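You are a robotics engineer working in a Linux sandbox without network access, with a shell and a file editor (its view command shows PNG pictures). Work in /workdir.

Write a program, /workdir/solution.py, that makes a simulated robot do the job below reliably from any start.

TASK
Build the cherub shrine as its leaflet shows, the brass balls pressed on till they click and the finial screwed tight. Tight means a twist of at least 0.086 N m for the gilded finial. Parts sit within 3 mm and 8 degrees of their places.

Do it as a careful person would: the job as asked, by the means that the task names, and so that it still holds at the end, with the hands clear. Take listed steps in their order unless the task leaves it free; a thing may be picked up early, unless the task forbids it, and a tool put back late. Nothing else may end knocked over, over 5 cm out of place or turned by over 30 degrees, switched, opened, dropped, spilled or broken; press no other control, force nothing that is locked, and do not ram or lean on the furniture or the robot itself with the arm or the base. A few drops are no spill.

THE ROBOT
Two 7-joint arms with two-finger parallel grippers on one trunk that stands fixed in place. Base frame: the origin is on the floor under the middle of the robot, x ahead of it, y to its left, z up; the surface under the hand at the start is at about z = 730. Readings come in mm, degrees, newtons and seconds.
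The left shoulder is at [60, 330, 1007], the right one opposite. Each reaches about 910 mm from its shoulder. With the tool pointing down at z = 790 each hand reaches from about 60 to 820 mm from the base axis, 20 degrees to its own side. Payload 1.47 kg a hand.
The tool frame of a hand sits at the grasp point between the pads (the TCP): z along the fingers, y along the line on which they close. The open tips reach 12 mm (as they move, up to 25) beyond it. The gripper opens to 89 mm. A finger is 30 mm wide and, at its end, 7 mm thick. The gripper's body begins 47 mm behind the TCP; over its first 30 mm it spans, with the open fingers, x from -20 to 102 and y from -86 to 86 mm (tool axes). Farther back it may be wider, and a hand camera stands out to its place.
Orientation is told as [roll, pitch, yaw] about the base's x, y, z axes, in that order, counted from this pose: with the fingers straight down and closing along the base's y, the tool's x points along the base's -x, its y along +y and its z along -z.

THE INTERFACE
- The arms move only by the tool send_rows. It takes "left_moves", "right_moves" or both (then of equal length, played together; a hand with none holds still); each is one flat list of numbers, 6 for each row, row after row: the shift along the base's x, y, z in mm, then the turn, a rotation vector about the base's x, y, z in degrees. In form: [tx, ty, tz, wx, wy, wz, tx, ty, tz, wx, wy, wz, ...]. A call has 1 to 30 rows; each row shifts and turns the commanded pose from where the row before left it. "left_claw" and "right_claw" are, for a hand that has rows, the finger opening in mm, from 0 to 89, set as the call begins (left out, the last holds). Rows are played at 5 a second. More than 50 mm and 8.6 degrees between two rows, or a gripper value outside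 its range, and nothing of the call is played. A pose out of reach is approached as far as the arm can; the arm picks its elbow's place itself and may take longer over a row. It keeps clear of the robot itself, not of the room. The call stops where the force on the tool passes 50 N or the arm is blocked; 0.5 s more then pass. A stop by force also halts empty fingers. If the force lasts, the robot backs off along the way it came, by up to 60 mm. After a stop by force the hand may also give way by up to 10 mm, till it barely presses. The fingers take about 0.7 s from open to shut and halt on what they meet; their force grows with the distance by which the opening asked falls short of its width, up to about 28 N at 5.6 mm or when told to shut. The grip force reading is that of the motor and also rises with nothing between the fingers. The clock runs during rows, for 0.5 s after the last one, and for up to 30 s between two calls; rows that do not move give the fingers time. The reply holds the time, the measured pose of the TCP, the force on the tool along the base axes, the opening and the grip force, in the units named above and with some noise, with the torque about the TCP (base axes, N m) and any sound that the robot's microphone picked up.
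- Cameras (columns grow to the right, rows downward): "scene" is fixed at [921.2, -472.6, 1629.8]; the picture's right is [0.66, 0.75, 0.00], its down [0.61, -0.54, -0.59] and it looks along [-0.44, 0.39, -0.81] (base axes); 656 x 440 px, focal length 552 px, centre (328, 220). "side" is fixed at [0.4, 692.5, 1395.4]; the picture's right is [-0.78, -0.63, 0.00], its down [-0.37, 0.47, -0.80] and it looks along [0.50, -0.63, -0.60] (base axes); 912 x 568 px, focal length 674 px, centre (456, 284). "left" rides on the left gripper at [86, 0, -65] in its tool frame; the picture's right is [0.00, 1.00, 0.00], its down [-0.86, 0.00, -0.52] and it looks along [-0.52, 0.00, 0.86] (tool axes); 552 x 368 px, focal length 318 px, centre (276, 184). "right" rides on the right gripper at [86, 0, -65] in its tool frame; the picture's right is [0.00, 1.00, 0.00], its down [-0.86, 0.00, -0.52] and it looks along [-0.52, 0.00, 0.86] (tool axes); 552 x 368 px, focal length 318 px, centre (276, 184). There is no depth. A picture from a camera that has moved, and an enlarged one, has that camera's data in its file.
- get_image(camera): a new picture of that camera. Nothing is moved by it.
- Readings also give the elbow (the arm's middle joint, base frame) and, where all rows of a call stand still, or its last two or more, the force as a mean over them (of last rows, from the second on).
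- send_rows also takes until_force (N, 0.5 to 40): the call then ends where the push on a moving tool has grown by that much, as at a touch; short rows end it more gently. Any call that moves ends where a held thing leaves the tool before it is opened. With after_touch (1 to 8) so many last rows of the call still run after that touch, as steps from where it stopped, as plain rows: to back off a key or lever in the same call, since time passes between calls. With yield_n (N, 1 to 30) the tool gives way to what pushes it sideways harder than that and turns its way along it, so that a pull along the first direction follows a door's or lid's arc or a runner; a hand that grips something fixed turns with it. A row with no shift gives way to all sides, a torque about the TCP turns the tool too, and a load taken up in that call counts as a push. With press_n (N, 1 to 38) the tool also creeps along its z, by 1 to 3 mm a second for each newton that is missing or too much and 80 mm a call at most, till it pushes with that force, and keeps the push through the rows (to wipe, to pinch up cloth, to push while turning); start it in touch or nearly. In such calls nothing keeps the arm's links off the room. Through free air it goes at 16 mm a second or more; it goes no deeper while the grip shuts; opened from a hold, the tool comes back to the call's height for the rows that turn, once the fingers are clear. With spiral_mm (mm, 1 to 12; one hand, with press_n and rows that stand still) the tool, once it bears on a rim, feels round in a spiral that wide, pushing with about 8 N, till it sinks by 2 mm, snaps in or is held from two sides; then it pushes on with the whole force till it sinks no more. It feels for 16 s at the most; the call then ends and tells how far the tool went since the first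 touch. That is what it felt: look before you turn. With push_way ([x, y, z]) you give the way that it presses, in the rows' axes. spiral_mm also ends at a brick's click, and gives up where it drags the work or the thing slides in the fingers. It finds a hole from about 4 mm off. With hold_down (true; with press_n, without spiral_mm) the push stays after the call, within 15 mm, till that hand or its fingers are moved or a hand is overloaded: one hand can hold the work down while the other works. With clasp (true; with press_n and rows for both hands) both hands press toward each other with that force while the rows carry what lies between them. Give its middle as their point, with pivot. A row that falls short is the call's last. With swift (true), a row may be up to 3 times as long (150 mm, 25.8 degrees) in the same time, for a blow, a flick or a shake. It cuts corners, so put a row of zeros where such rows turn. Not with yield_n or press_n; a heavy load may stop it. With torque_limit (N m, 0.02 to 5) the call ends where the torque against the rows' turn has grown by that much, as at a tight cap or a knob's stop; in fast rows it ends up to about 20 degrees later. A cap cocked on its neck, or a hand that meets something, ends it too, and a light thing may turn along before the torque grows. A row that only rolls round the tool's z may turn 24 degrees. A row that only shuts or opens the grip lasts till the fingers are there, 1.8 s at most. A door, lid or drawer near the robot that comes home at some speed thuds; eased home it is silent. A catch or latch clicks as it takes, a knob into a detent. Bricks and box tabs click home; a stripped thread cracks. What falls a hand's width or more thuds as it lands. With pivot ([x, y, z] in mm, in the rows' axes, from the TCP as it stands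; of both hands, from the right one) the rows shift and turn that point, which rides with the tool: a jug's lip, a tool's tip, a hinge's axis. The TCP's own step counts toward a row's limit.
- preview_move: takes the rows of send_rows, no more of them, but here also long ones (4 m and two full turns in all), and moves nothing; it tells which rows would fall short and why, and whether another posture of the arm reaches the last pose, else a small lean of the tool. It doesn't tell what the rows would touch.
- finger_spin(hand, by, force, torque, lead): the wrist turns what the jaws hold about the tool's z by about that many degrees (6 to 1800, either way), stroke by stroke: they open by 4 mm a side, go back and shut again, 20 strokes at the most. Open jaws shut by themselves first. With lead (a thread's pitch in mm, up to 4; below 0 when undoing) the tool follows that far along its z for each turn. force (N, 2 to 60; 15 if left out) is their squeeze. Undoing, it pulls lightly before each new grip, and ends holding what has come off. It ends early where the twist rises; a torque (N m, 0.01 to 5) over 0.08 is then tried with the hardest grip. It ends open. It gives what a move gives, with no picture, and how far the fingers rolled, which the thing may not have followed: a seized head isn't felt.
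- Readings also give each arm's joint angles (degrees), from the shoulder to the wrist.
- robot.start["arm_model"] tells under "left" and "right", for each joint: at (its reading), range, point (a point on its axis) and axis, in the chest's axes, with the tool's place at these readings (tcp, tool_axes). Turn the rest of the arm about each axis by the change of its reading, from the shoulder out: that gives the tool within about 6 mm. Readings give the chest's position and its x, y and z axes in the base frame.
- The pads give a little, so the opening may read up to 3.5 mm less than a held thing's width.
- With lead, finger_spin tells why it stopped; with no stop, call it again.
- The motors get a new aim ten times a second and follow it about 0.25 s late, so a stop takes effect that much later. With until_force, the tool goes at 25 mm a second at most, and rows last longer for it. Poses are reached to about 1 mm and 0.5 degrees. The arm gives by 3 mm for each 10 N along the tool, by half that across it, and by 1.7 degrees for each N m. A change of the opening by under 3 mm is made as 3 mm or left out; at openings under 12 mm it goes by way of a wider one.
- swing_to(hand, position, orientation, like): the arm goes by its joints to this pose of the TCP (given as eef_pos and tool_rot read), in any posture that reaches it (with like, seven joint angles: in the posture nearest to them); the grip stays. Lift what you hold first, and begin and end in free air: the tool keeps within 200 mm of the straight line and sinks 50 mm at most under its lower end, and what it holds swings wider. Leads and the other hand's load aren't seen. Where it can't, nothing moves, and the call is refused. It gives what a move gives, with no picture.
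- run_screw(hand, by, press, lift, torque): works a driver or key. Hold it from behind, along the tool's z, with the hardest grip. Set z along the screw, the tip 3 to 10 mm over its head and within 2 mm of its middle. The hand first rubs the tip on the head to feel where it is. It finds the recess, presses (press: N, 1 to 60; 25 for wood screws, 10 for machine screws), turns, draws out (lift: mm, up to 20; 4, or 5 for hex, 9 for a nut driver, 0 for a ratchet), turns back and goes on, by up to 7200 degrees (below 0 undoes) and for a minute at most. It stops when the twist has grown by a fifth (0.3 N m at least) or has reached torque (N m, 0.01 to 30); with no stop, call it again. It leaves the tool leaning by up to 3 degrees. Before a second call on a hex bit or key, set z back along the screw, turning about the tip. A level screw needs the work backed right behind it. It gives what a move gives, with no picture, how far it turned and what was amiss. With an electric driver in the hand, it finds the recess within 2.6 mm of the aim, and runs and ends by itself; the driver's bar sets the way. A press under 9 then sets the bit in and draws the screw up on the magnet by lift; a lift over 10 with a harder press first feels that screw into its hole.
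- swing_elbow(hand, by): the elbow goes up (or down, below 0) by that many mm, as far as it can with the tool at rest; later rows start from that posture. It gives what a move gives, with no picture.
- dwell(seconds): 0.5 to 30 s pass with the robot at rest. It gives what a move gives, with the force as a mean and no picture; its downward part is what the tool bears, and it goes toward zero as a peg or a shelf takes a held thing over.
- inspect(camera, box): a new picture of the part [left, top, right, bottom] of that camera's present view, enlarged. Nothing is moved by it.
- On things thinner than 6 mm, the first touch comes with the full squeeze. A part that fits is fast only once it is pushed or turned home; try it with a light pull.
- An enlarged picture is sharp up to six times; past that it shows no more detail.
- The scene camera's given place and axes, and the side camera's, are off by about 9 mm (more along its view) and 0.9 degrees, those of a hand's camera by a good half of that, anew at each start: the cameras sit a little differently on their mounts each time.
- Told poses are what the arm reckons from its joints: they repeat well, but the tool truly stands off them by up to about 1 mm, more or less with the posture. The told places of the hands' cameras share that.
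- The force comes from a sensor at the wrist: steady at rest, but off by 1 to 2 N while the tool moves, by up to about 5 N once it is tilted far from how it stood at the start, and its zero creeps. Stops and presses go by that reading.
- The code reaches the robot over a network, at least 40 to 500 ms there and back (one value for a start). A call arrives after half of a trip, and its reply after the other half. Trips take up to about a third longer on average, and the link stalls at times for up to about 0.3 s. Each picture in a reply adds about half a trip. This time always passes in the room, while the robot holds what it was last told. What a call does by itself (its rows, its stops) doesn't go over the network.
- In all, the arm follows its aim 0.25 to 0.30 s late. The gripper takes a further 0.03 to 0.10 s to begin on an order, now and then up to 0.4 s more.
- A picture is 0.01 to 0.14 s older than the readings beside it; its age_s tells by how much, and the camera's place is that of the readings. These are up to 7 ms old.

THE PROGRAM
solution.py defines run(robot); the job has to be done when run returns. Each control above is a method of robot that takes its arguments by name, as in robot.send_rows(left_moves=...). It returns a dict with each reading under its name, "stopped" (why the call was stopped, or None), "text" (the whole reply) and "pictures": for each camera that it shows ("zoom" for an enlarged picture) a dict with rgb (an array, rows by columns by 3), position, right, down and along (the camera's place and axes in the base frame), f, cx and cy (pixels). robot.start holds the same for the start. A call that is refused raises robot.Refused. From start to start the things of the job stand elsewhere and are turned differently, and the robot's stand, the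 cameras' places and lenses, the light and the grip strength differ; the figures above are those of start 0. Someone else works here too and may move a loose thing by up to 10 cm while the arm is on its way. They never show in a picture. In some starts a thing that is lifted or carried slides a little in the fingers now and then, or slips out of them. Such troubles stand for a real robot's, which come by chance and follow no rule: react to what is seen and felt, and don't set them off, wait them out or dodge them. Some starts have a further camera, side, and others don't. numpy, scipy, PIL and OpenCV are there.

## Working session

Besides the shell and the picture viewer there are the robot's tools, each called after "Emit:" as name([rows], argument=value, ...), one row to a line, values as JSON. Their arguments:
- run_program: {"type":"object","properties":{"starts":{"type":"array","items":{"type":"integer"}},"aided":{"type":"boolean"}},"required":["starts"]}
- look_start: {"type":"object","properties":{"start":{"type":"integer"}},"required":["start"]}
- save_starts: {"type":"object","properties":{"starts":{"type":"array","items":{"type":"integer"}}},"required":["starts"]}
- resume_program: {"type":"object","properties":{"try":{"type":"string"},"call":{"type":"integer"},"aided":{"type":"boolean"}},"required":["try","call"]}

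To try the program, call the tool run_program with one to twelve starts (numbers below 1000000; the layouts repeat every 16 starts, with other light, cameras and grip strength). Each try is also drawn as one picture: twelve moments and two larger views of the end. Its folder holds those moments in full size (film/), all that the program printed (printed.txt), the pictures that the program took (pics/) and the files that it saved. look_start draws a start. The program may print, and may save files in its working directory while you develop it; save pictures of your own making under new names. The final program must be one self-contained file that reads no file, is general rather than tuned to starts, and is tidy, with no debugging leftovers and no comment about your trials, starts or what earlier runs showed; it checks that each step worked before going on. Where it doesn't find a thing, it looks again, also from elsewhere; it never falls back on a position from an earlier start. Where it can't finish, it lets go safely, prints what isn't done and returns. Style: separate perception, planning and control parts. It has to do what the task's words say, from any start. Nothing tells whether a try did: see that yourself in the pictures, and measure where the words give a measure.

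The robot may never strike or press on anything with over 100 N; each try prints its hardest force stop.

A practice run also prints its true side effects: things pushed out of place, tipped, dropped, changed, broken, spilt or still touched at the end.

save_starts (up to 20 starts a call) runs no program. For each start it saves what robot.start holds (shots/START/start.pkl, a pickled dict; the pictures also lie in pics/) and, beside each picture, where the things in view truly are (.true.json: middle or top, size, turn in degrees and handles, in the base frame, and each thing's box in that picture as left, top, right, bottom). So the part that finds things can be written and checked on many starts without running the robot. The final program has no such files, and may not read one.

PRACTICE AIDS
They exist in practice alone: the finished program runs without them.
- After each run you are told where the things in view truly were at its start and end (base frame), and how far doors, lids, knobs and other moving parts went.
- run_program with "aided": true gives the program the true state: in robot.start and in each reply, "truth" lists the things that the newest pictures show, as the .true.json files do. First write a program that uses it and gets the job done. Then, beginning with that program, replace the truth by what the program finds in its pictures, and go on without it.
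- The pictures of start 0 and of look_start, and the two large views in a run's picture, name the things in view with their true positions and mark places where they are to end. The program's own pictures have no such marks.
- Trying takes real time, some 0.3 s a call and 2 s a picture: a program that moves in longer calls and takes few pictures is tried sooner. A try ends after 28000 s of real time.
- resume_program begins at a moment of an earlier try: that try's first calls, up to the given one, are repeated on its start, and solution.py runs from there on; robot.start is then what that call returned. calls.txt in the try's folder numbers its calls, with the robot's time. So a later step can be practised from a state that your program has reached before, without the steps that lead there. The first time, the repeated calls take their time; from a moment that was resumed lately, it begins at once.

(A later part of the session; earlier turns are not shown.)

View /tmp/side0.png

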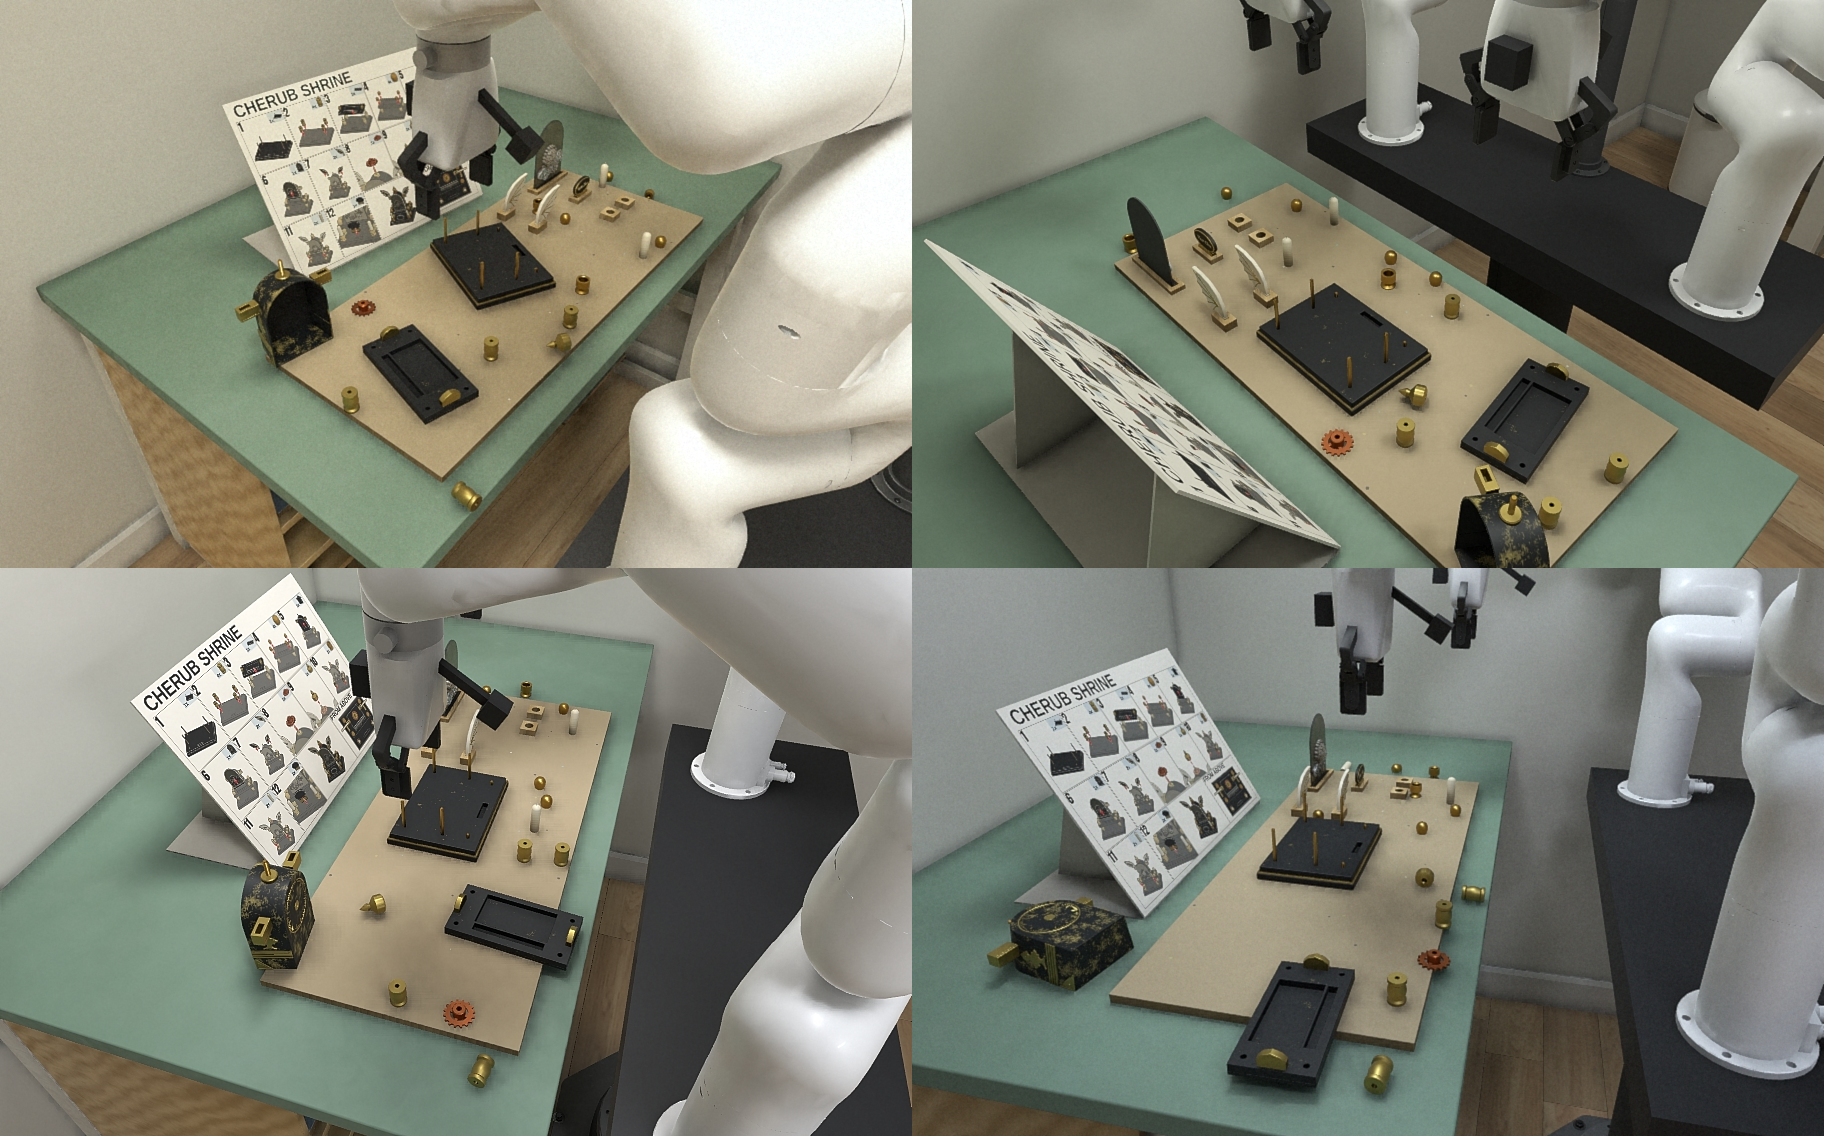

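View /tmp/scene0.png

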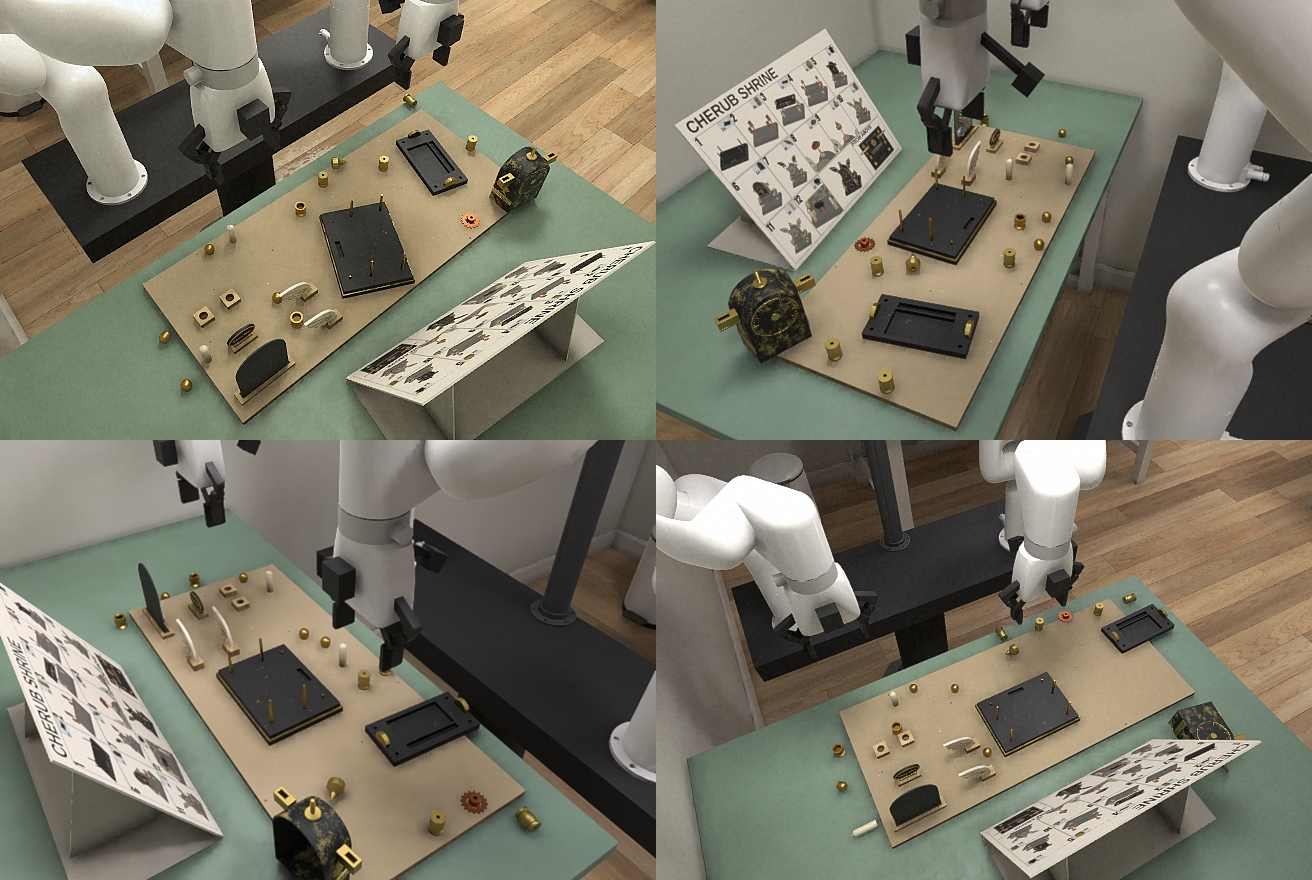

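View /tmp/side1.png

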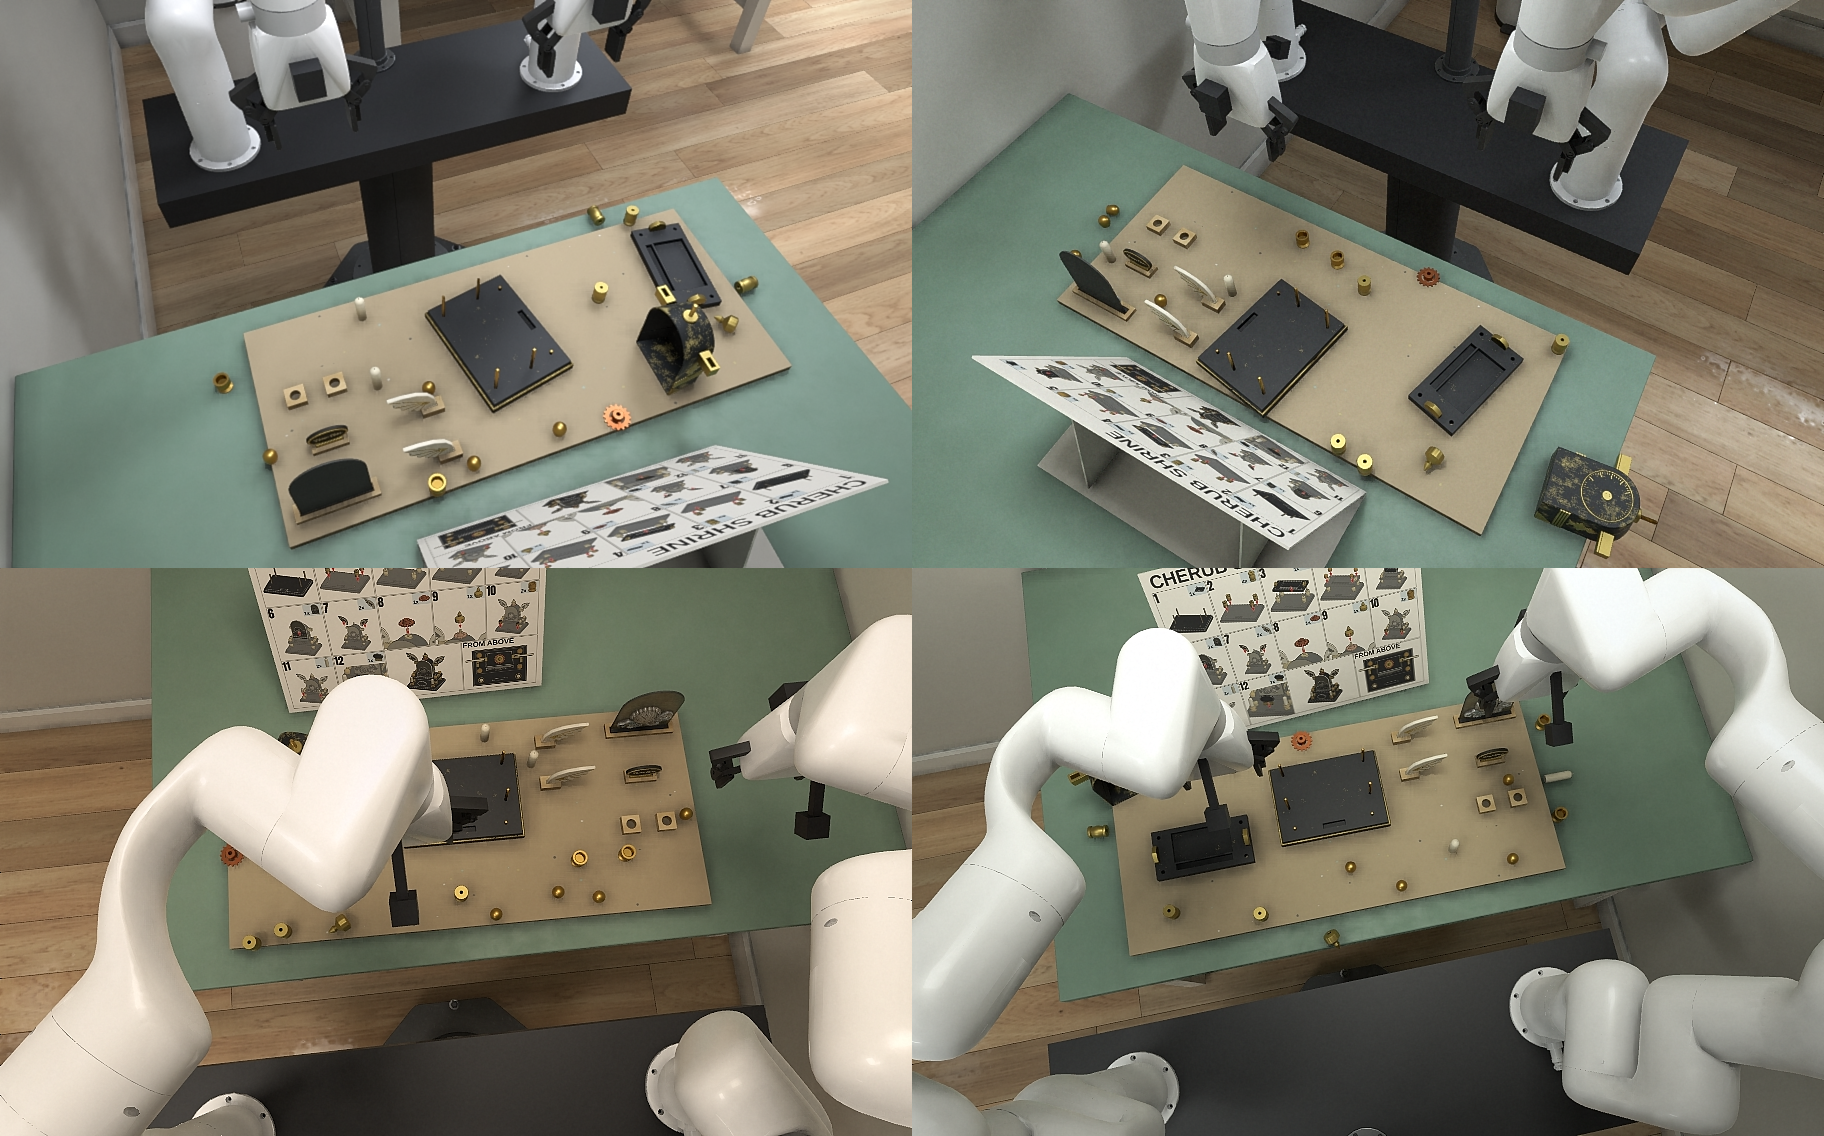

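```bash
cd /workdir; cat > solution.py <<'E'
import numpy as np, time, pickle
from PIL import Image
def run(robot):
    print(robot.start.keys())
    print(robot.start.get('truth'))
    print([a for a in dir(robot) if not a.startswith('_')])
    t=time.time()
    # left hand: look at the leaflet
    r=robot.send_rows(left_moves=[10,-16,0,0,-3,0]*10, right_moves=[0,-20,0,0,0,0]*10)
    print(r['text'],time.time()-t, r['pictures'].keys())
    r=robot.get_image(camera='left')
    print(r['text'],time.time()-t)
    print(r.get('truth'))
    for i,b in enumerate([[90,0,276,124],[276,0,462,124],[90,100,276,224],[276,100,462,224],[90,200,276,324],[276,200,462,324]]):
        r=robot.inspect(camera='left',box=b)
        p=r['pictures']['zoom']
        print(r['text'],{k:(v if k!='rgb' else v.shape) for k,v in p.items()},time.time()-t)
E
```

```text
(no output)
```

Emit:
run_program(starts=[0], aided=true)

```text
start 0: the program ran to its end; ended at 8 s after 8 calls; force stops 0; side effects: none; picture: runs/002_start0/film.png
truly, at the start (base frame, mm): black plinth middle [530.0, -47.0, 777.0], turned -27.0 degrees; turned leg middle [350.0, -2.0, 757.0], turned -106.0 degrees; turned leg middle [401.0, 126.0, 757.0], turned 95.0 degrees; turned leg middle [485.0, 315.0, 757.0], turned 76.0 degrees; turned leg middle [287.0, 326.0, 740.0], turned 85.0 degrees; black deck middle [458.0, 214.0, 757.0], turned 164.0 degrees; gilded timer case middle [636.0, 278.0, 816.0], turned -100.0 degrees; cherub panel middle [608.0, -349.0, 807.0], turned -91.0 degrees; resin wing middle [603.0, -221.0, 775.0], turned -91.0 degrees; candle cup middle [565.0, -245.0, 753.0], turned 52.0 degrees; little candle middle [345.0, -230.0, 766.0], turned 93.0 degrees;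 resin wing middle [533.0, -220.0, 775.0], turned -91.0 degrees; candle cup middle [378.0, -85.0, 753.0], turned -155.0 degrees; little candle middle [519.0, -403.0, 766.0], turned 27.0 degrees; halo cog middle [618.0, 161.0, 748.0], turned 108.0 degrees; oval medallion middle [531.0, -338.0, 764.0], turned -91.0 degrees
truly, at the end (base frame, mm): black plinth middle [530.0, -47.0, 777.0], turned -27.0 degrees; turned leg middle [350.0, -2.0, 757.0], turned -106.0 degrees; turned leg middle [401.0, 126.0, 757.0], turned 95.0 degrees; turned leg middle [485.0, 315.0, 757.0], turned 76.0 degrees; turned leg middle [287.0, 326.0, 740.0], turned 85.0 degrees; black deck middle [458.0, 214.0, 757.0], turned 164.0 degrees; gilded timer case middle [636.0, 278.0, 816.0], turned -100.0 degrees; cherub panel middle [608.0, -349.0, 807.0], turned -91.0 degrees; resin wing middle [603.0, -221.0, 775.0], turned -91.0 degrees; candle cup middle [565.0, -245.0, 753.0], turned 52.0 degrees; little candle middle [345.0, -230.0, 766.0], turned 93.0 degrees; resin wing middle [533.0, -220.0, 775.0], turned -91.0 degrees; candle cup middle [378.0, -85.0, 753.0], turned -155.0 degrees; little candle middle [519.0, -403.0, 766.0], turned 27.0 degrees; halo cog middle [618.0, 161.0, 748.0], turned 108.0 degrees; oval medallion middle [531.0, -338.0, 764.0], turned -91.0 degrees
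lt': 3, 'foot_top_z': [739.0, 811.0]}, {'name': 'candle cup', 'centre': [378.0, -85.0, 753.0], 'size': [22.0, 22.0, 23.0], 'yaw': -155.0, 'tilt': 0, 'foot_top_z': [742.0, 765.0]}, {'name': 'little candle', 'centre': [519.0, -403.0, 766.0], 'size': [14.0, 14.0, 49.0], 'yaw': 27.0, 'tilt': 0, 'foot_top_z': [742.0, 791.0]}, {'name': 'halo cog', 'centre': [618.0, 161.0, 748.0], 'size': [37.0, 37.0, 12.0], 'yaw': 108.0, 'tilt': 0, 'foot_top_z': [742.0, 754.0]}, {'name': 'oval medallion', 'centre': [531.0, -338.0, 764.0], 'size': [56.0, 8.0, 44.0], 'yaw': -91.0, 'tilt': 0, 'foot_top_z': [742.0, 786.0]}]
2.97 times; it has an f, cx and cy of its own {'position': array([ 426.4,   -1.6, 1024.9]), 'right': array([-0.0039,  1.    , -0.0027]), 'down': array([0.4878, 0.0042, 0.8729]), 'along': array([ 0.8729,  0.0021, -0.4878]), 'f': 944.3, 'cx': 552.0, 'cy': 546.1, 'age_s': 0.044, 'rgb': (368, 552, 3)} 4.589564085006714
2.97 times; it has an f, cx and cy of its own {'position': array([ 426.4,   -1.6, 1025. ]), 'right': array([-0.004 ,  1.    , -0.0027]), 'down': array([0.4877, 0.0043, 0.8729]), 'along': array([ 0.8729,  0.0021, -0.4877]), 'f': 944.3, 'cx': 0.0, 'cy': 546.1, 'age_s': 0.039, 'rgb': (368, 552, 3)} 5.459744215011597
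2.97 times; it has an f, cx and cy of its own {'position': array([ 426.3,   -1.6, 1025. ]), 'right': array([-0.0039,  1.    , -0.0027]), 'down': array([0.4877, 0.0043, 0.873 ]), 'along': array([ 0.873 ,  0.0021, -0.4877]), 'f': 944.3, 'cx': 552.0, 'cy': 249.3, 'age_s': 0.048, 'rgb': (368, 552, 3)} 6.269685506820679
2.97 times; it has an f, cx and cy of its own {'position': array([ 426.4,   -1.6, 1025. ]), 'right': array([-0.0039,  1.    , -0.0028]), 'down': array([0.4877, 0.0043, 0.873 ]), 'along': array([ 0.873 ,  0.0021, -0.4877]), 'f': 944.3, 'cx': 0.0, 'cy': 249.3, 'age_s': 0.043, 'rgb': (368, 552, 3)} 7.27980899810791
2.97 times; it has an f, cx and cy of its own {'position': array([ 426.4,   -1.6, 1025. ]), 'right': array([-0.004 ,  1.    , -0.0028]), 'down': array([0.4877, 0.0043, 0.873 ]), 'along': array([ 0.8729,  0.0021, -0.4877]), 'f': 944.3, 'cx': 552.0, 'cy': -47.5, 'age_s': 0.028, 'rgb': (368, 552, 3)} 8.134138822555542
2.97 times; it has an f, cx and cy of its own {'position': array([ 426.3,   -1.6, 1025. ]), 'right': array([-0.0039,  1.    , -0.0028]), 'down': array([0.4877, 0.0043, 0.873 ]), 'along': array([ 0.8729,  0.0021, -0.4877]), 'f': 944.3, 'cx': 0.0, 'cy': -47.5, 'age_s': 0.022, 'rgb': (368, 552, 3)} 8.985084533691406
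```

```bash
cd /workdir; ls -R runs; cat runs/002_start0/calls.txt; cut -c1-600 runs/002_start0/printed.txt
```

```text
runs:
002_start0

runs/002_start0:
calls.txt
film
film.png
pics
printed.txt
solution.py

runs/002_start0/film:
00_0s.png
01_0s.png
02_0s.png
03_5s.png
04_5s.png
05_5s.png
06_5s.png
07_5s.png
08_5s.png
09_8s.png
10_8s.png
11_8s.png

runs/002_start0/pics:
000_left.json
000_left.png
000_right.json
000_right.png
000_scene.json
000_scene.png
000_side.json
000_side.png
002_left.json
002_left.png
003_zoom.json
003_zoom.png
004_zoom.json
004_zoom.png
005_zoom.json
005_zoom.png
007_zoom.json
007_zoom.png
008_zoom.json
008_zoom.png
009_zoom.json
009_zoom.png
1 3.0 s send_rows
2 3.4 s get_image
3 4.0 s inspect
4 4.6 s inspect
5 5.2 s inspect
6 5.9 s inspect
7 6.5 s inspect
8 7.1 s inspect
dict_keys(['stopped', 'text', 'time_s', 'left_eef_pos', 'left_tool_rot', 'left_force', 'left_wrist_torque', 'left_finger_gap', 'left_grip_force', 'left_joint angles', 'left_elbow', 'right_eef_pos', 'right_tool_rot', 'right_force', 'right_wrist_torque', 'right_finger_gap', 'right_grip_force', 'right_joint angles', 'right_elbow', 'chest position', 'chest axes', 'truth', 'pictures', 'arm_model'])
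[{'name': 'black plinth', 'centre': [530.0, -47.0, 777.0], 'size': [190.0, 140.0, 70.0], 'yaw': -27.0, 'tilt': 0, 'foot_top_z': [742.0, 812.0]}, {'name': 'turned leg', 'centre': [350.0, -2.0, 757.0], 'size': [21.0, 21.0, 30.0], 'yaw': -106.0, 'tilt': 0, 'foot_top_z': [742.0, 772.0]}, {'name': 'turned leg', 'centre': [401.0, 126.0, 757.0], 'size': [21.0, 21.0, 30.0], 'yaw': 95.0, 'tilt': 0, 'foot_top_z': [742.0, 772.0]}, {'name': 'turned leg', 'centre': [485.0, 315.0, 757.0], 'size': [21.0, 21.0, 30.0], 'yaw': 76.0, 'tilt': 0, 'foot_top_z': [742.0, 772.0]}, {'name': 'turned leg', 'centre': [287
['Refused', 'start']
time_s: 3.0
left_eef_pos: [534.1, -0.4, 1012.0]
left_tool_rot: [0.0, -29.7, 0.2]
left_force: [0.6, -0.4, 0.4]
left_wrist_torque: [0.05, 0.12, 0.03]
left_finger_gap: 88.7
left_grip_force: 0.1
left_joint angles: [43.7, 4.2, -3.7, 113.3, -27.9, 42.5, -122.3]
left_elbow: [116.1, 281.1, 1294.9]
right_eef_pos: [446.7, -426.5, 1070.7]
right_tool_rot: [0.0, -0.1, 0.1]
right_force: [-0.3, 0.2, -0.1]
right_wrist_torque: [-0.03, -0.06, 0.0]
right_finger_gap: 88.7
right_grip_force: 0.0
right_joint angles: [80.2, -55.9, -57.5, 112.1, -45.5, 101.6, -152.8]
right_elbow: [65.0, -560.8, 1195.0]
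left joints allow a turn about the tool's z of: [50.0, -300.0]
right joints allow a turn about the tool's z of: [360.0, -40.0]
chest position: [0.0, -0.2, 1006.7]
chest axes: [[1.0, -0.0001, 0.0], [0.0001, 1.0, 0.0], [0.0, 0.0, 1.0]] 2.8935937881469727 dict_keys([])
taken 3.693514585494995
[{'name': 'black plinth', 'centre': [530.0, -47.0, 777.0], 'size': [190.0, 140.0, 70.0], 'yaw': -27.0, 'tilt': 0, 'foot_top_z': [742.0, 812.0]}, {'name': 'turned leg', 'centre': [350.0, -2.0, 757.0], 'size': [21.0, 21.0, 30.0], 'yaw': -106.0, 'tilt': 0, 'foot_top_z': [742.0, 772.0]}, {'name': 'turned leg', 'centre': [401.0, 126.0, 757.0], 'size': [21.0, 21.0, 30.0], 'yaw': 95.0, 'tilt': 0, 'foot_top_z': [742.0, 772.0]}, {'name': 'turned leg', 'centre': [485.0, 315.0, 757.0], 'size': [21.0, 21.0, 30.0], 'yaw': 76.0, 'tilt': 0, 'foot_top_z': [742.0, 772.0]}, {'name': 'turned leg', 'centre': [287
2.97 times; it has an f, cx and cy of its own {'position': array([ 426.4,   -1.6, 1024.9]), 'right': array([-0.0039,  1.    , -0.0027]), 'down': array([0.4878, 0.0042, 0.8729]), 'along': array([ 0.8729,  0.0021, -0.4878]), 'f': 944.3, 'cx': 552.0, 'cy': 546.1, 'age_s': 0.044, 'rgb': (368, 552, 3)} 4.589564085006714
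2.97 times; it has an f, cx and cy of its own {'position': array([ 426.4,   -1.6, 1025. ]), 'right': array([-0.004 ,  1.    , -0.0027]), 'down': array([0.4877, 0.0043, 0.8729]), 'along': array([ 0.8729,  0.0021, -0.4877]), 'f': 944.3, 'cx': 0.0, 'cy': 546.1, 'age_s': 0.039, 'rgb': (368, 552, 3)} 5.459744215011597
2.97 times; it has an f, cx and cy of its own {'position': array([ 426.3,   -1.6, 1025. ]), 'right': array([-0.0039,  1.    , -0.0027]), 'down': array([0.4877, 0.0043, 0.873 ]), 'along': array([ 0.873 ,  0.0021, -0.4877]), 'f': 944.3, 'cx': 552.0, 'cy': 249.3, 'age_s': 0.048, 'rgb': (368, 552, 3)} 6.269685506820679
2.97 times; it has an f, cx and cy of its own {'position': array([ 426.4,   -1.6, 1025. ]), 'right': array([-0.0039,  1.    , -0.0028]), 'down': array([0.4877, 0.0043, 0.873 ]), 'along': array([ 0.873 ,  0.0021, -0.4877]), 'f': 944.3, 'cx': 0.0, 'cy': 249.3, 'age_s': 0.043, 'rgb': (368, 552, 3)} 7.27980899810791
2.97 times; it has an f, cx and cy of its own {'position': array([ 426.4,   -1.6, 1025. ]), 'right': array([-0.004 ,  1.    , -0.0028]), 'down': array([0.4877, 0.0043, 0.873 ]), 'along': array([ 0.8729,  0.0021, -0.4877]), 'f': 944.3, 'cx': 552.0, 'cy': -47.5, 'age_s': 0.028, 'rgb': (368, 552, 3)} 8.134138822555542
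2.97 times; it has an f, cx and cy of its own {'position': array([ 426.3,   -1.6, 1025. ]), 'right': array([-0.0039,  1.    , -0.0028]), 'down': array([0.4877, 0.0043, 0.873 ]), 'along': array([ 0.8729,  0.0021, -0.4877]), 'f': 944.3, 'cx': 0.0, 'cy': -47.5, 'age_s': 0.022, 'rgb': (368, 552, 3)} 8.985084533691406
```

View /workdir/runs/002_start0/film.png

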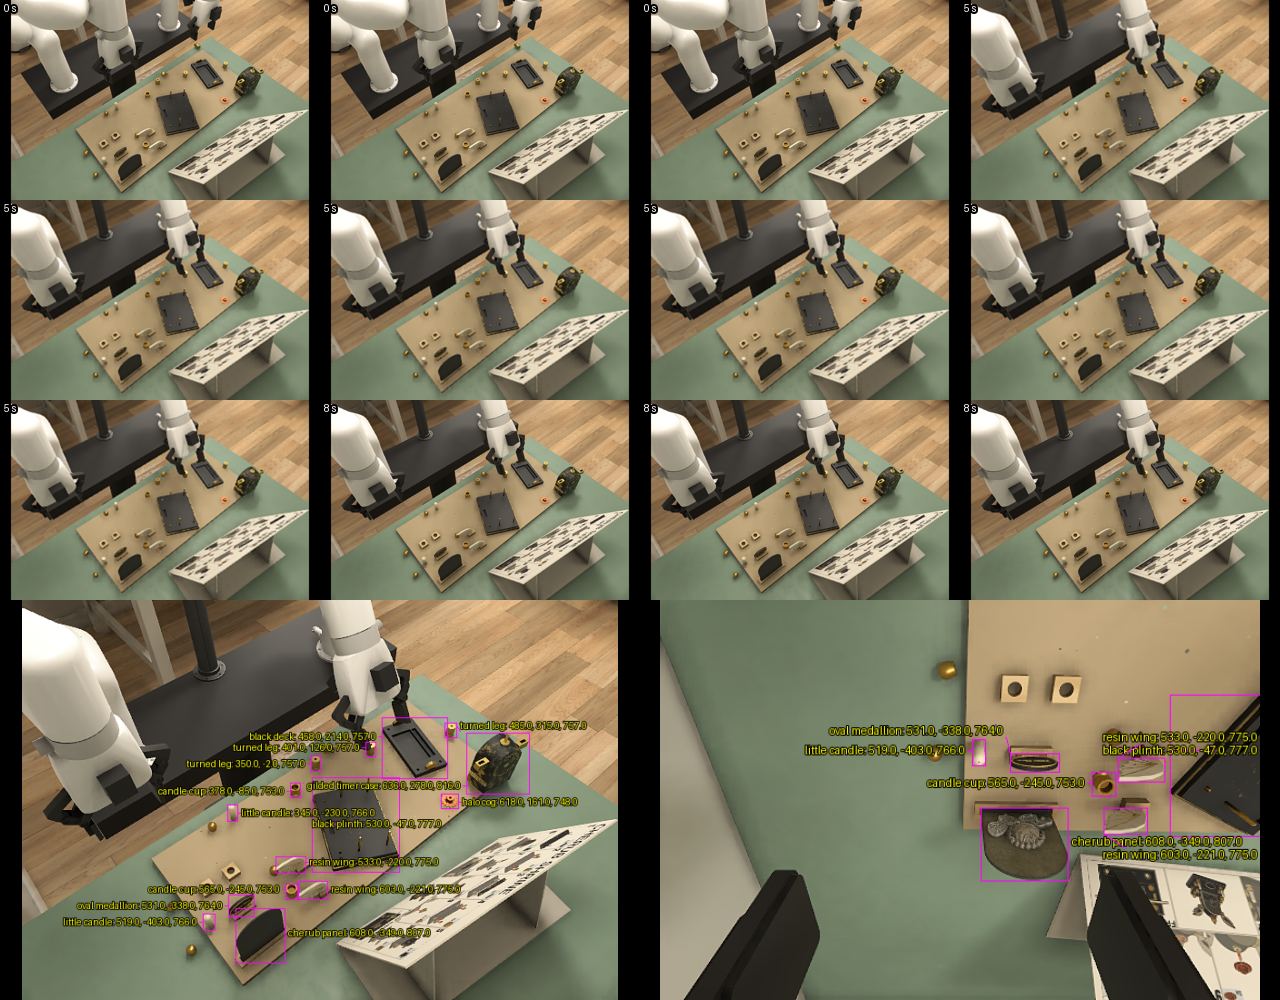

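```bash
cd /workdir; cat > /tmp/m.py <<'E'
from PIL import Image
import glob
fs=sorted(glob.glob('runs/002_start0/pics/*zoom.png'))
M=Image.new('RGB',(1104,368*3))
for k,f in enumerate(fs): M.paste(Image.open(f),((k%2)*552,(k//2)*297))
M.rotate(180).save('/tmp/l.png')
E
python3 /tmp/m.py
```

```text
(no output)
```

View /tmp/l.png

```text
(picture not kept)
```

```bash
cd /workdir; cat > /tmp/m.py <<'E'
from PIL import Image
import pickle
ims=[]
for i in range(8,16):
    s=pickle.load(open(f'shots/{i}/start.pkl','rb'))['pictures']
    ims.append(Image.fromarray(s['left']['rgb']).rotate(180)); ims.append(Image.fromarray(s['right']['rgb']).rotate(180))
    print(i,[(c,s[c]['f'],s[c]['cx'],s[c]['cy'],s[c]['rgb'].shape) for c in s], s['scene']['position'])
M=Image.new('RGB',(4*552,4*368))
for k,im in enumerate(ims): M.paste(im,((k%4)*552,(k//4)*368))
M.resize((1840,1226),Image.LANCZOS).save('/tmp/h.png')
E
python3 /tmp/m.py; which gcc g++ cc; python3 --version; lscpu | head -20
```

```text
8 [('scene', 553.5, 328.0, 220.0, (440, 656, 3)), ('right', 318.2, 276.0, 184.0, (368, 552, 3)), ('left', 318.2, 276.0, 184.0, (368, 552, 3)), ('side', 658.4, 456.0, 284.0, (568, 912, 3))] [ 915.5  644.3 1358.8]
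9 [('scene', 604.4, 328.0, 220.0, (440, 656, 3)), ('right', 318.2, 276.0, 184.0, (368, 552, 3)), ('left', 318.2, 276.0, 184.0, (368, 552, 3)), ('side', 693.2, 456.0, 284.0, (568, 912, 3))] [ 108.8  875.3 1400. ]
10 [('scene', 604.4, 328.0, 220.0, (440, 656, 3)), ('right', 318.2, 276.0, 184.0, (368, 552, 3)), ('left', 318.2, 276.0, 184.0, (368, 552, 3)), ('side', 681.0, 456.0, 284.0, (568, 912, 3))] [ -36.5  814.7 1393. ]
11 [('scene', 528.4, 328.0, 220.0, (440, 656, 3)), ('right', 318.2, 276.0, 184.0, (368, 552, 3)), ('left', 318.2, 276.0, 184.0, (368, 552, 3)), ('side', 702.2, 456.0, 284.0, (568, 912, 3))] [ 872.4   29.6 1651.2]
12 [('scene', 415.5, 328.0, 220.0, (440, 656, 3)), ('right', 318.2, 276.0, 184.0, (368, 552, 3)), ('left', 318.2, 276.0, 184.0, (368, 552, 3)), ('side', 780.3, 456.0, 284.0, (568, 912, 3))] [ 880.1 -289.8 1619.8]
13 [('scene', 599.1, 328.0, 220.0, (440, 656, 3)), ('right', 318.2, 276.0, 184.0, (368, 552, 3)), ('left', 318.2, 276.0, 184.0, (368, 552, 3)), ('side', 705.3, 456.0, 284.0, (568, 912, 3))] [ 140.7  817.8 1365.9]
14 [('scene', 488.9, 328.0, 220.0, (440, 656, 3)), ('right', 318.2, 276.0, 184.0, (368, 552, 3)), ('left', 318.2, 276.0, 184.0, (368, 552, 3)), ('side', 694.5, 456.0, 284.0, (568, 912, 3))] [ 406.   786.1 1326.5]
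15 [('scene', 538.3, 328.0, 220.0, (440, 656, 3)), ('right', 318.2, 276.0, 184.0, (368, 552, 3)), ('left', 318.2, 276.0, 184.0, (368, 552, 3)), ('side', 674.0, 456.0, 284.0, (568, 912, 3))] [ 133.2  672.4 1366.6]
Python 3.13.15which: no gcc in (/usr/local/sbin:/usr/local/bin:/usr/sbin:/usr/bin:/sbin:/bin)
which: no g++ in (/usr/local/sbin:/usr/local/bin:/usr/sbin:/usr/bin:/sbin:/bin)
which: no cc in (/usr/local/sbin:/usr/local/bin:/usr/sbin:/usr/bin:/sbin:/bin)
bash: lscpu: command not found
```

View /tmp/h.png

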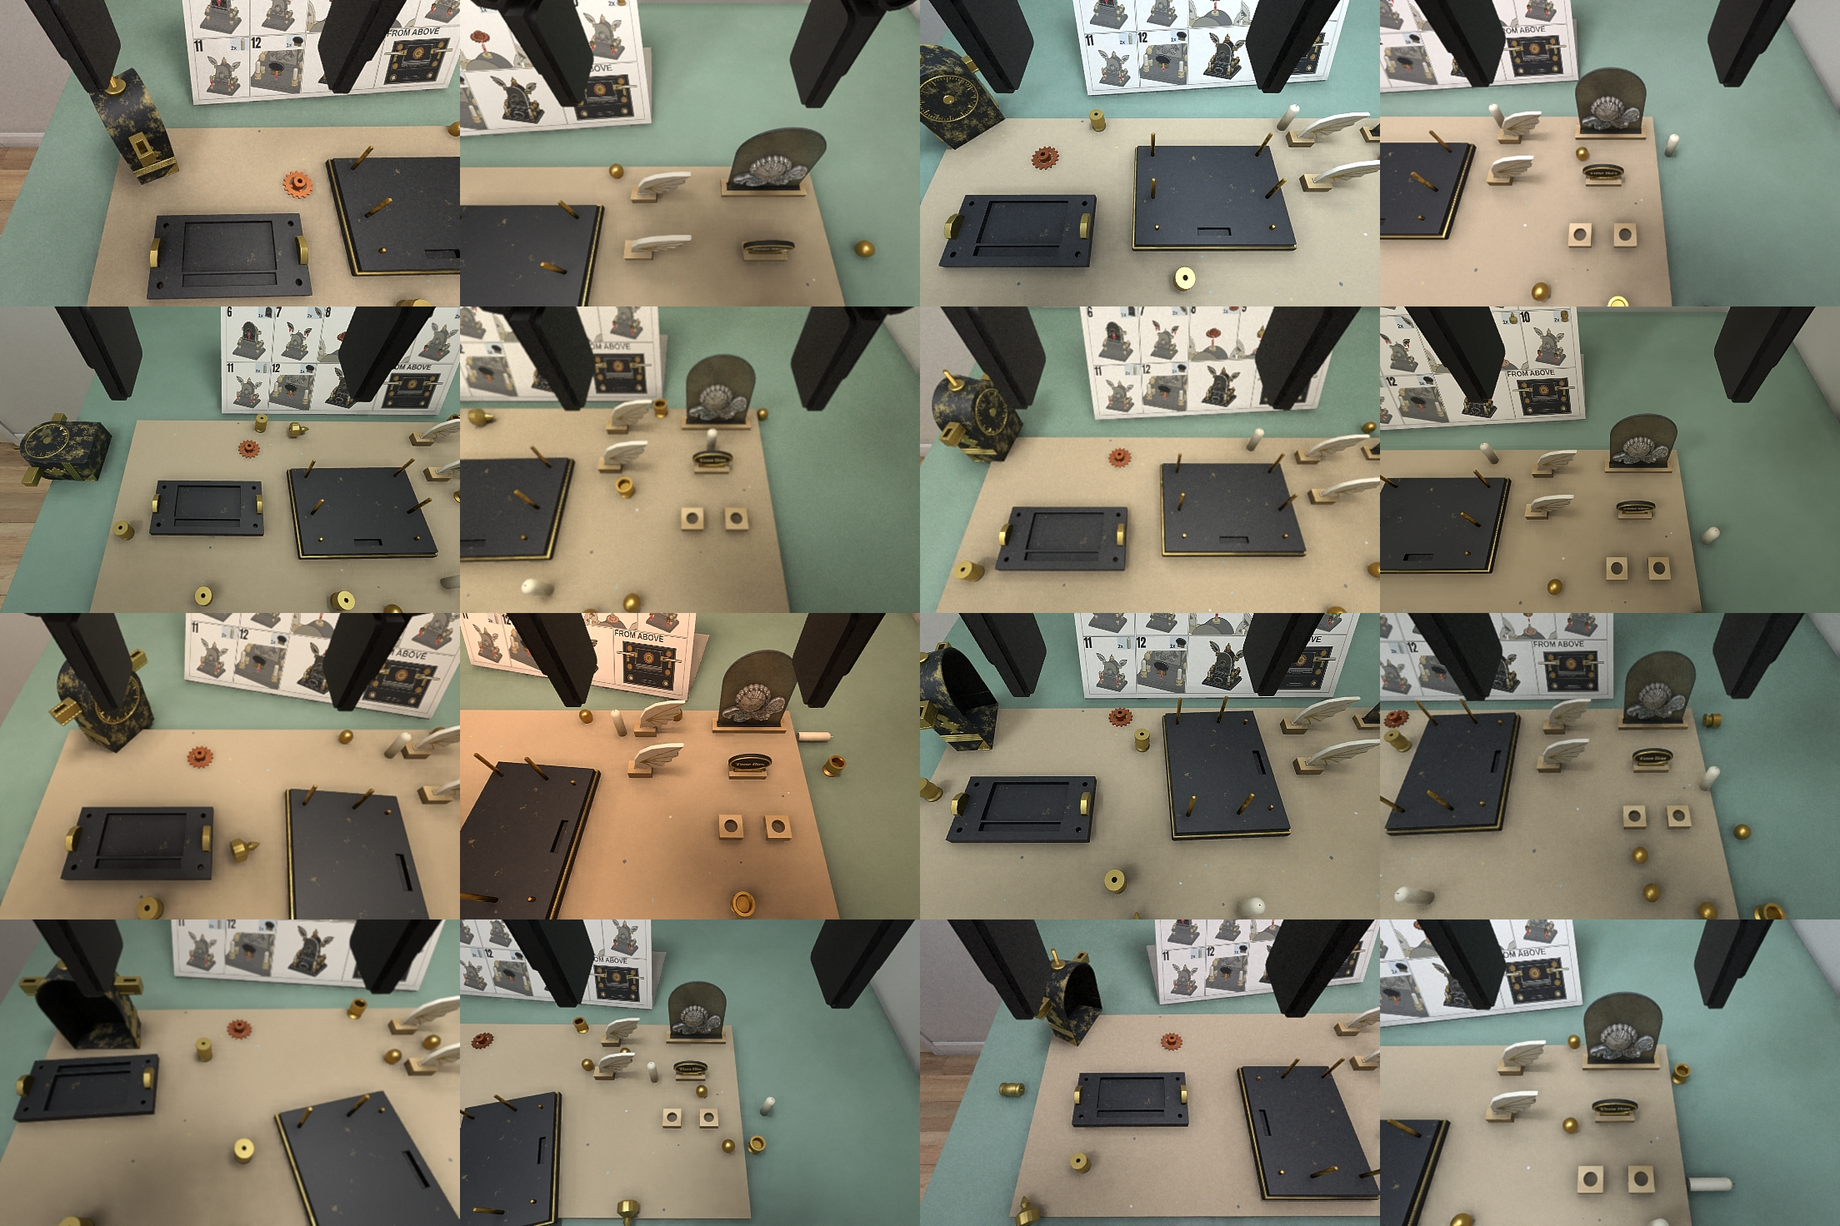

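```bash
mkdir -p /workdir/dev; cd /workdir; cat > dev/base.py <<'E'
import numpy as np, time, pickle
from scipy.spatial.transform import Rotation as Rot
R0=np.diag([-1.,1,-1])
def rpy(r,p,y): return Rot.from_euler('xyz',[r,p,y],degrees=True).as_matrix()@R0
def rv(v): return Rot.from_rotvec(v,degrees=True).as_matrix()
CAM=np.array([86.,0,-65]); ALONG=np.array([-0.516,0,0.8566])
class B:
    def __init__(s,robot):
        s.robot=robot; s.r=robot.start; s.pics=[]
    def pose(s,h): return np.array(s.r[h+'_eef_pos']),rpy(*s.r[h+'_tool_rot'])
    def move(s,h,p,R=None,claw=None,step=40,ang=8,**kw):
        p0,Rc=s.pose(h)
        if R is None: R=Rc
        d=np.array(p)-p0; w=Rot.from_matrix(R@Rc.T).as_rotvec(degrees=True)
        n=int(max(np.linalg.norm(d)/step,np.linalg.norm(w)/ang))+1
        row=list(d/n)+list(w/n)
        while n>0:
            k=min(n,30); n-=k
            a={h+'_moves':[float(x) for x in row]*k}
            if claw is not None: a[h+'_claw']=claw
            t=time.time(); t0=s.r['time_s']
            s.r=s.robot.send_rows(**a,**kw)
            if s.r['stopped']: break
        p1,R1=s.pose(h)
        print('move',h,np.round(p1,1),'err',np.round(p1-p,1),np.round(Rot.from_matrix(R1@R.T).as_rotvec(degrees=True),2),s.r['stopped'],'sim %.1f real %.1f'%(s.r['time_s']-t0,time.time()-t))
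        return s.r
    def pic(s,cam,tag,at=None,zoom=1):
        if at is None:
            r=s.robot.get_image(camera=cam); p=r['pictures'][cam]
        else:
            if cam in('left','right'):
                p0,R=s.pose(cam); c=p0+R@CAM; al=R@ALONG; ri=R[:,1]; do=np.cross(al,ri); f,cx,cy=318.2,276,184
            else:
                q=s.robot.start['pictures'][cam]; c,al,ri,do,f,cx,cy=[q[k] for k in('position','along','right','down','f','cx','cy')]
            d=np.array(at)-c; u=cx+f*(d@ri)/(d@al); v=cy+f*(d@do)/(d@al)
            w,hh=cx/zoom,cy/zoom
            u=np.clip(u,w,2*cx-w); v=np.clip(v,hh,2*cy-hh)
            box=[int(round(x)) for x in(u-w,v-hh,u+w,v+hh)]
            r=s.robot.inspect(camera=cam,box=box); p=r['pictures']['zoom']; p['box']=box
        p=dict(p); p['tag']=tag; p['cam']=cam; p['read']={k:v for k,v in s.r.items() if k not in('pictures','text','truth')}; p['truth']=r.get('truth'); p['keys']=list(r)
        s.pics.append(p); return p
    def save(s): pickle.dump(s.pics,open('data.pkl','wb'))
    def view(s,h,at,R,dist,tag,zoom=1,off=0):
        al=R@rv([0,off,0])@ALONG
        s.move(h,np.array(at)-al*dist-R@CAM,R)
        s.r=s.robot.dwell(seconds=0.5)
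        return s.pic(h,tag,at if zoom>1 else None,zoom)
E
cat > dev/e1.py <<'E'
def run(robot):
    b=B(robot)
    try:
        b.move('right',[380,-500,1100])
        at=[660,0,760]
        for i,(r,p,y,d) in enumerate([(0,0,0,380),(0,-20,0,350),(0,-15,-30,380),(0,10,-20,400),(15,0,20,380),(0,-10,45,380),(0,10,80,420),(-15,-20,10,330)]):
            b.view('left',at,rpy(r,p,y),d,'cal%d'%i)
        print(b.r['text']); print(b.pics[-1]['keys'])
        b.move('left',[450,60,950],rpy(0,0,0))
        for g in (89,70,50,30,15,0):
            b.r=robot.send_rows(left_moves=[0]*6,left_claw=g); print(g,b.r['left_finger_gap'],b.r['left_grip_force'],b.r['time_s'])
            b.pic('left','fing%d'%g)
        b.r=robot.send_rows(left_moves=[0]*6,left_claw=89)
        for name,at,z,d in [('leg',[401,126,757],5,200),('finial',[345,50,752],4,200),('lleg',[287,326,740],5,200),('cog',[618,161,748],6,300),('cup',[378,-85,753],5,200)]:
            for i,(p,y) in enumerate([(31,0),(0,0),(-20,30)]):
                q=b.view('left',at,rpy(0,p,y),d+(60 if p<0 else 0),name+str(i),z)
                print(name,[(t['name'],t['centre'],t['size'],t['yaw'],t['tilt']) for t in q['truth']][:3],len(q['truth']))
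        for name,at,z,d in [('deck',[458,214,755],1.8,300),('plinth',[530,-47,770],1.5,330),('case',[636,278,816],2.4,350)]:
            for i,(p,y) in enumerate([(31,0),(0,0),(-15,-20),(-15,60),(0,110)]):
                q=b.view('left',at,rpy(0,p,y),d,name+str(i),z)
    finally: b.save()
E
cat dev/base.py dev/e1.py > solution.py
```

```text
(no output)
```

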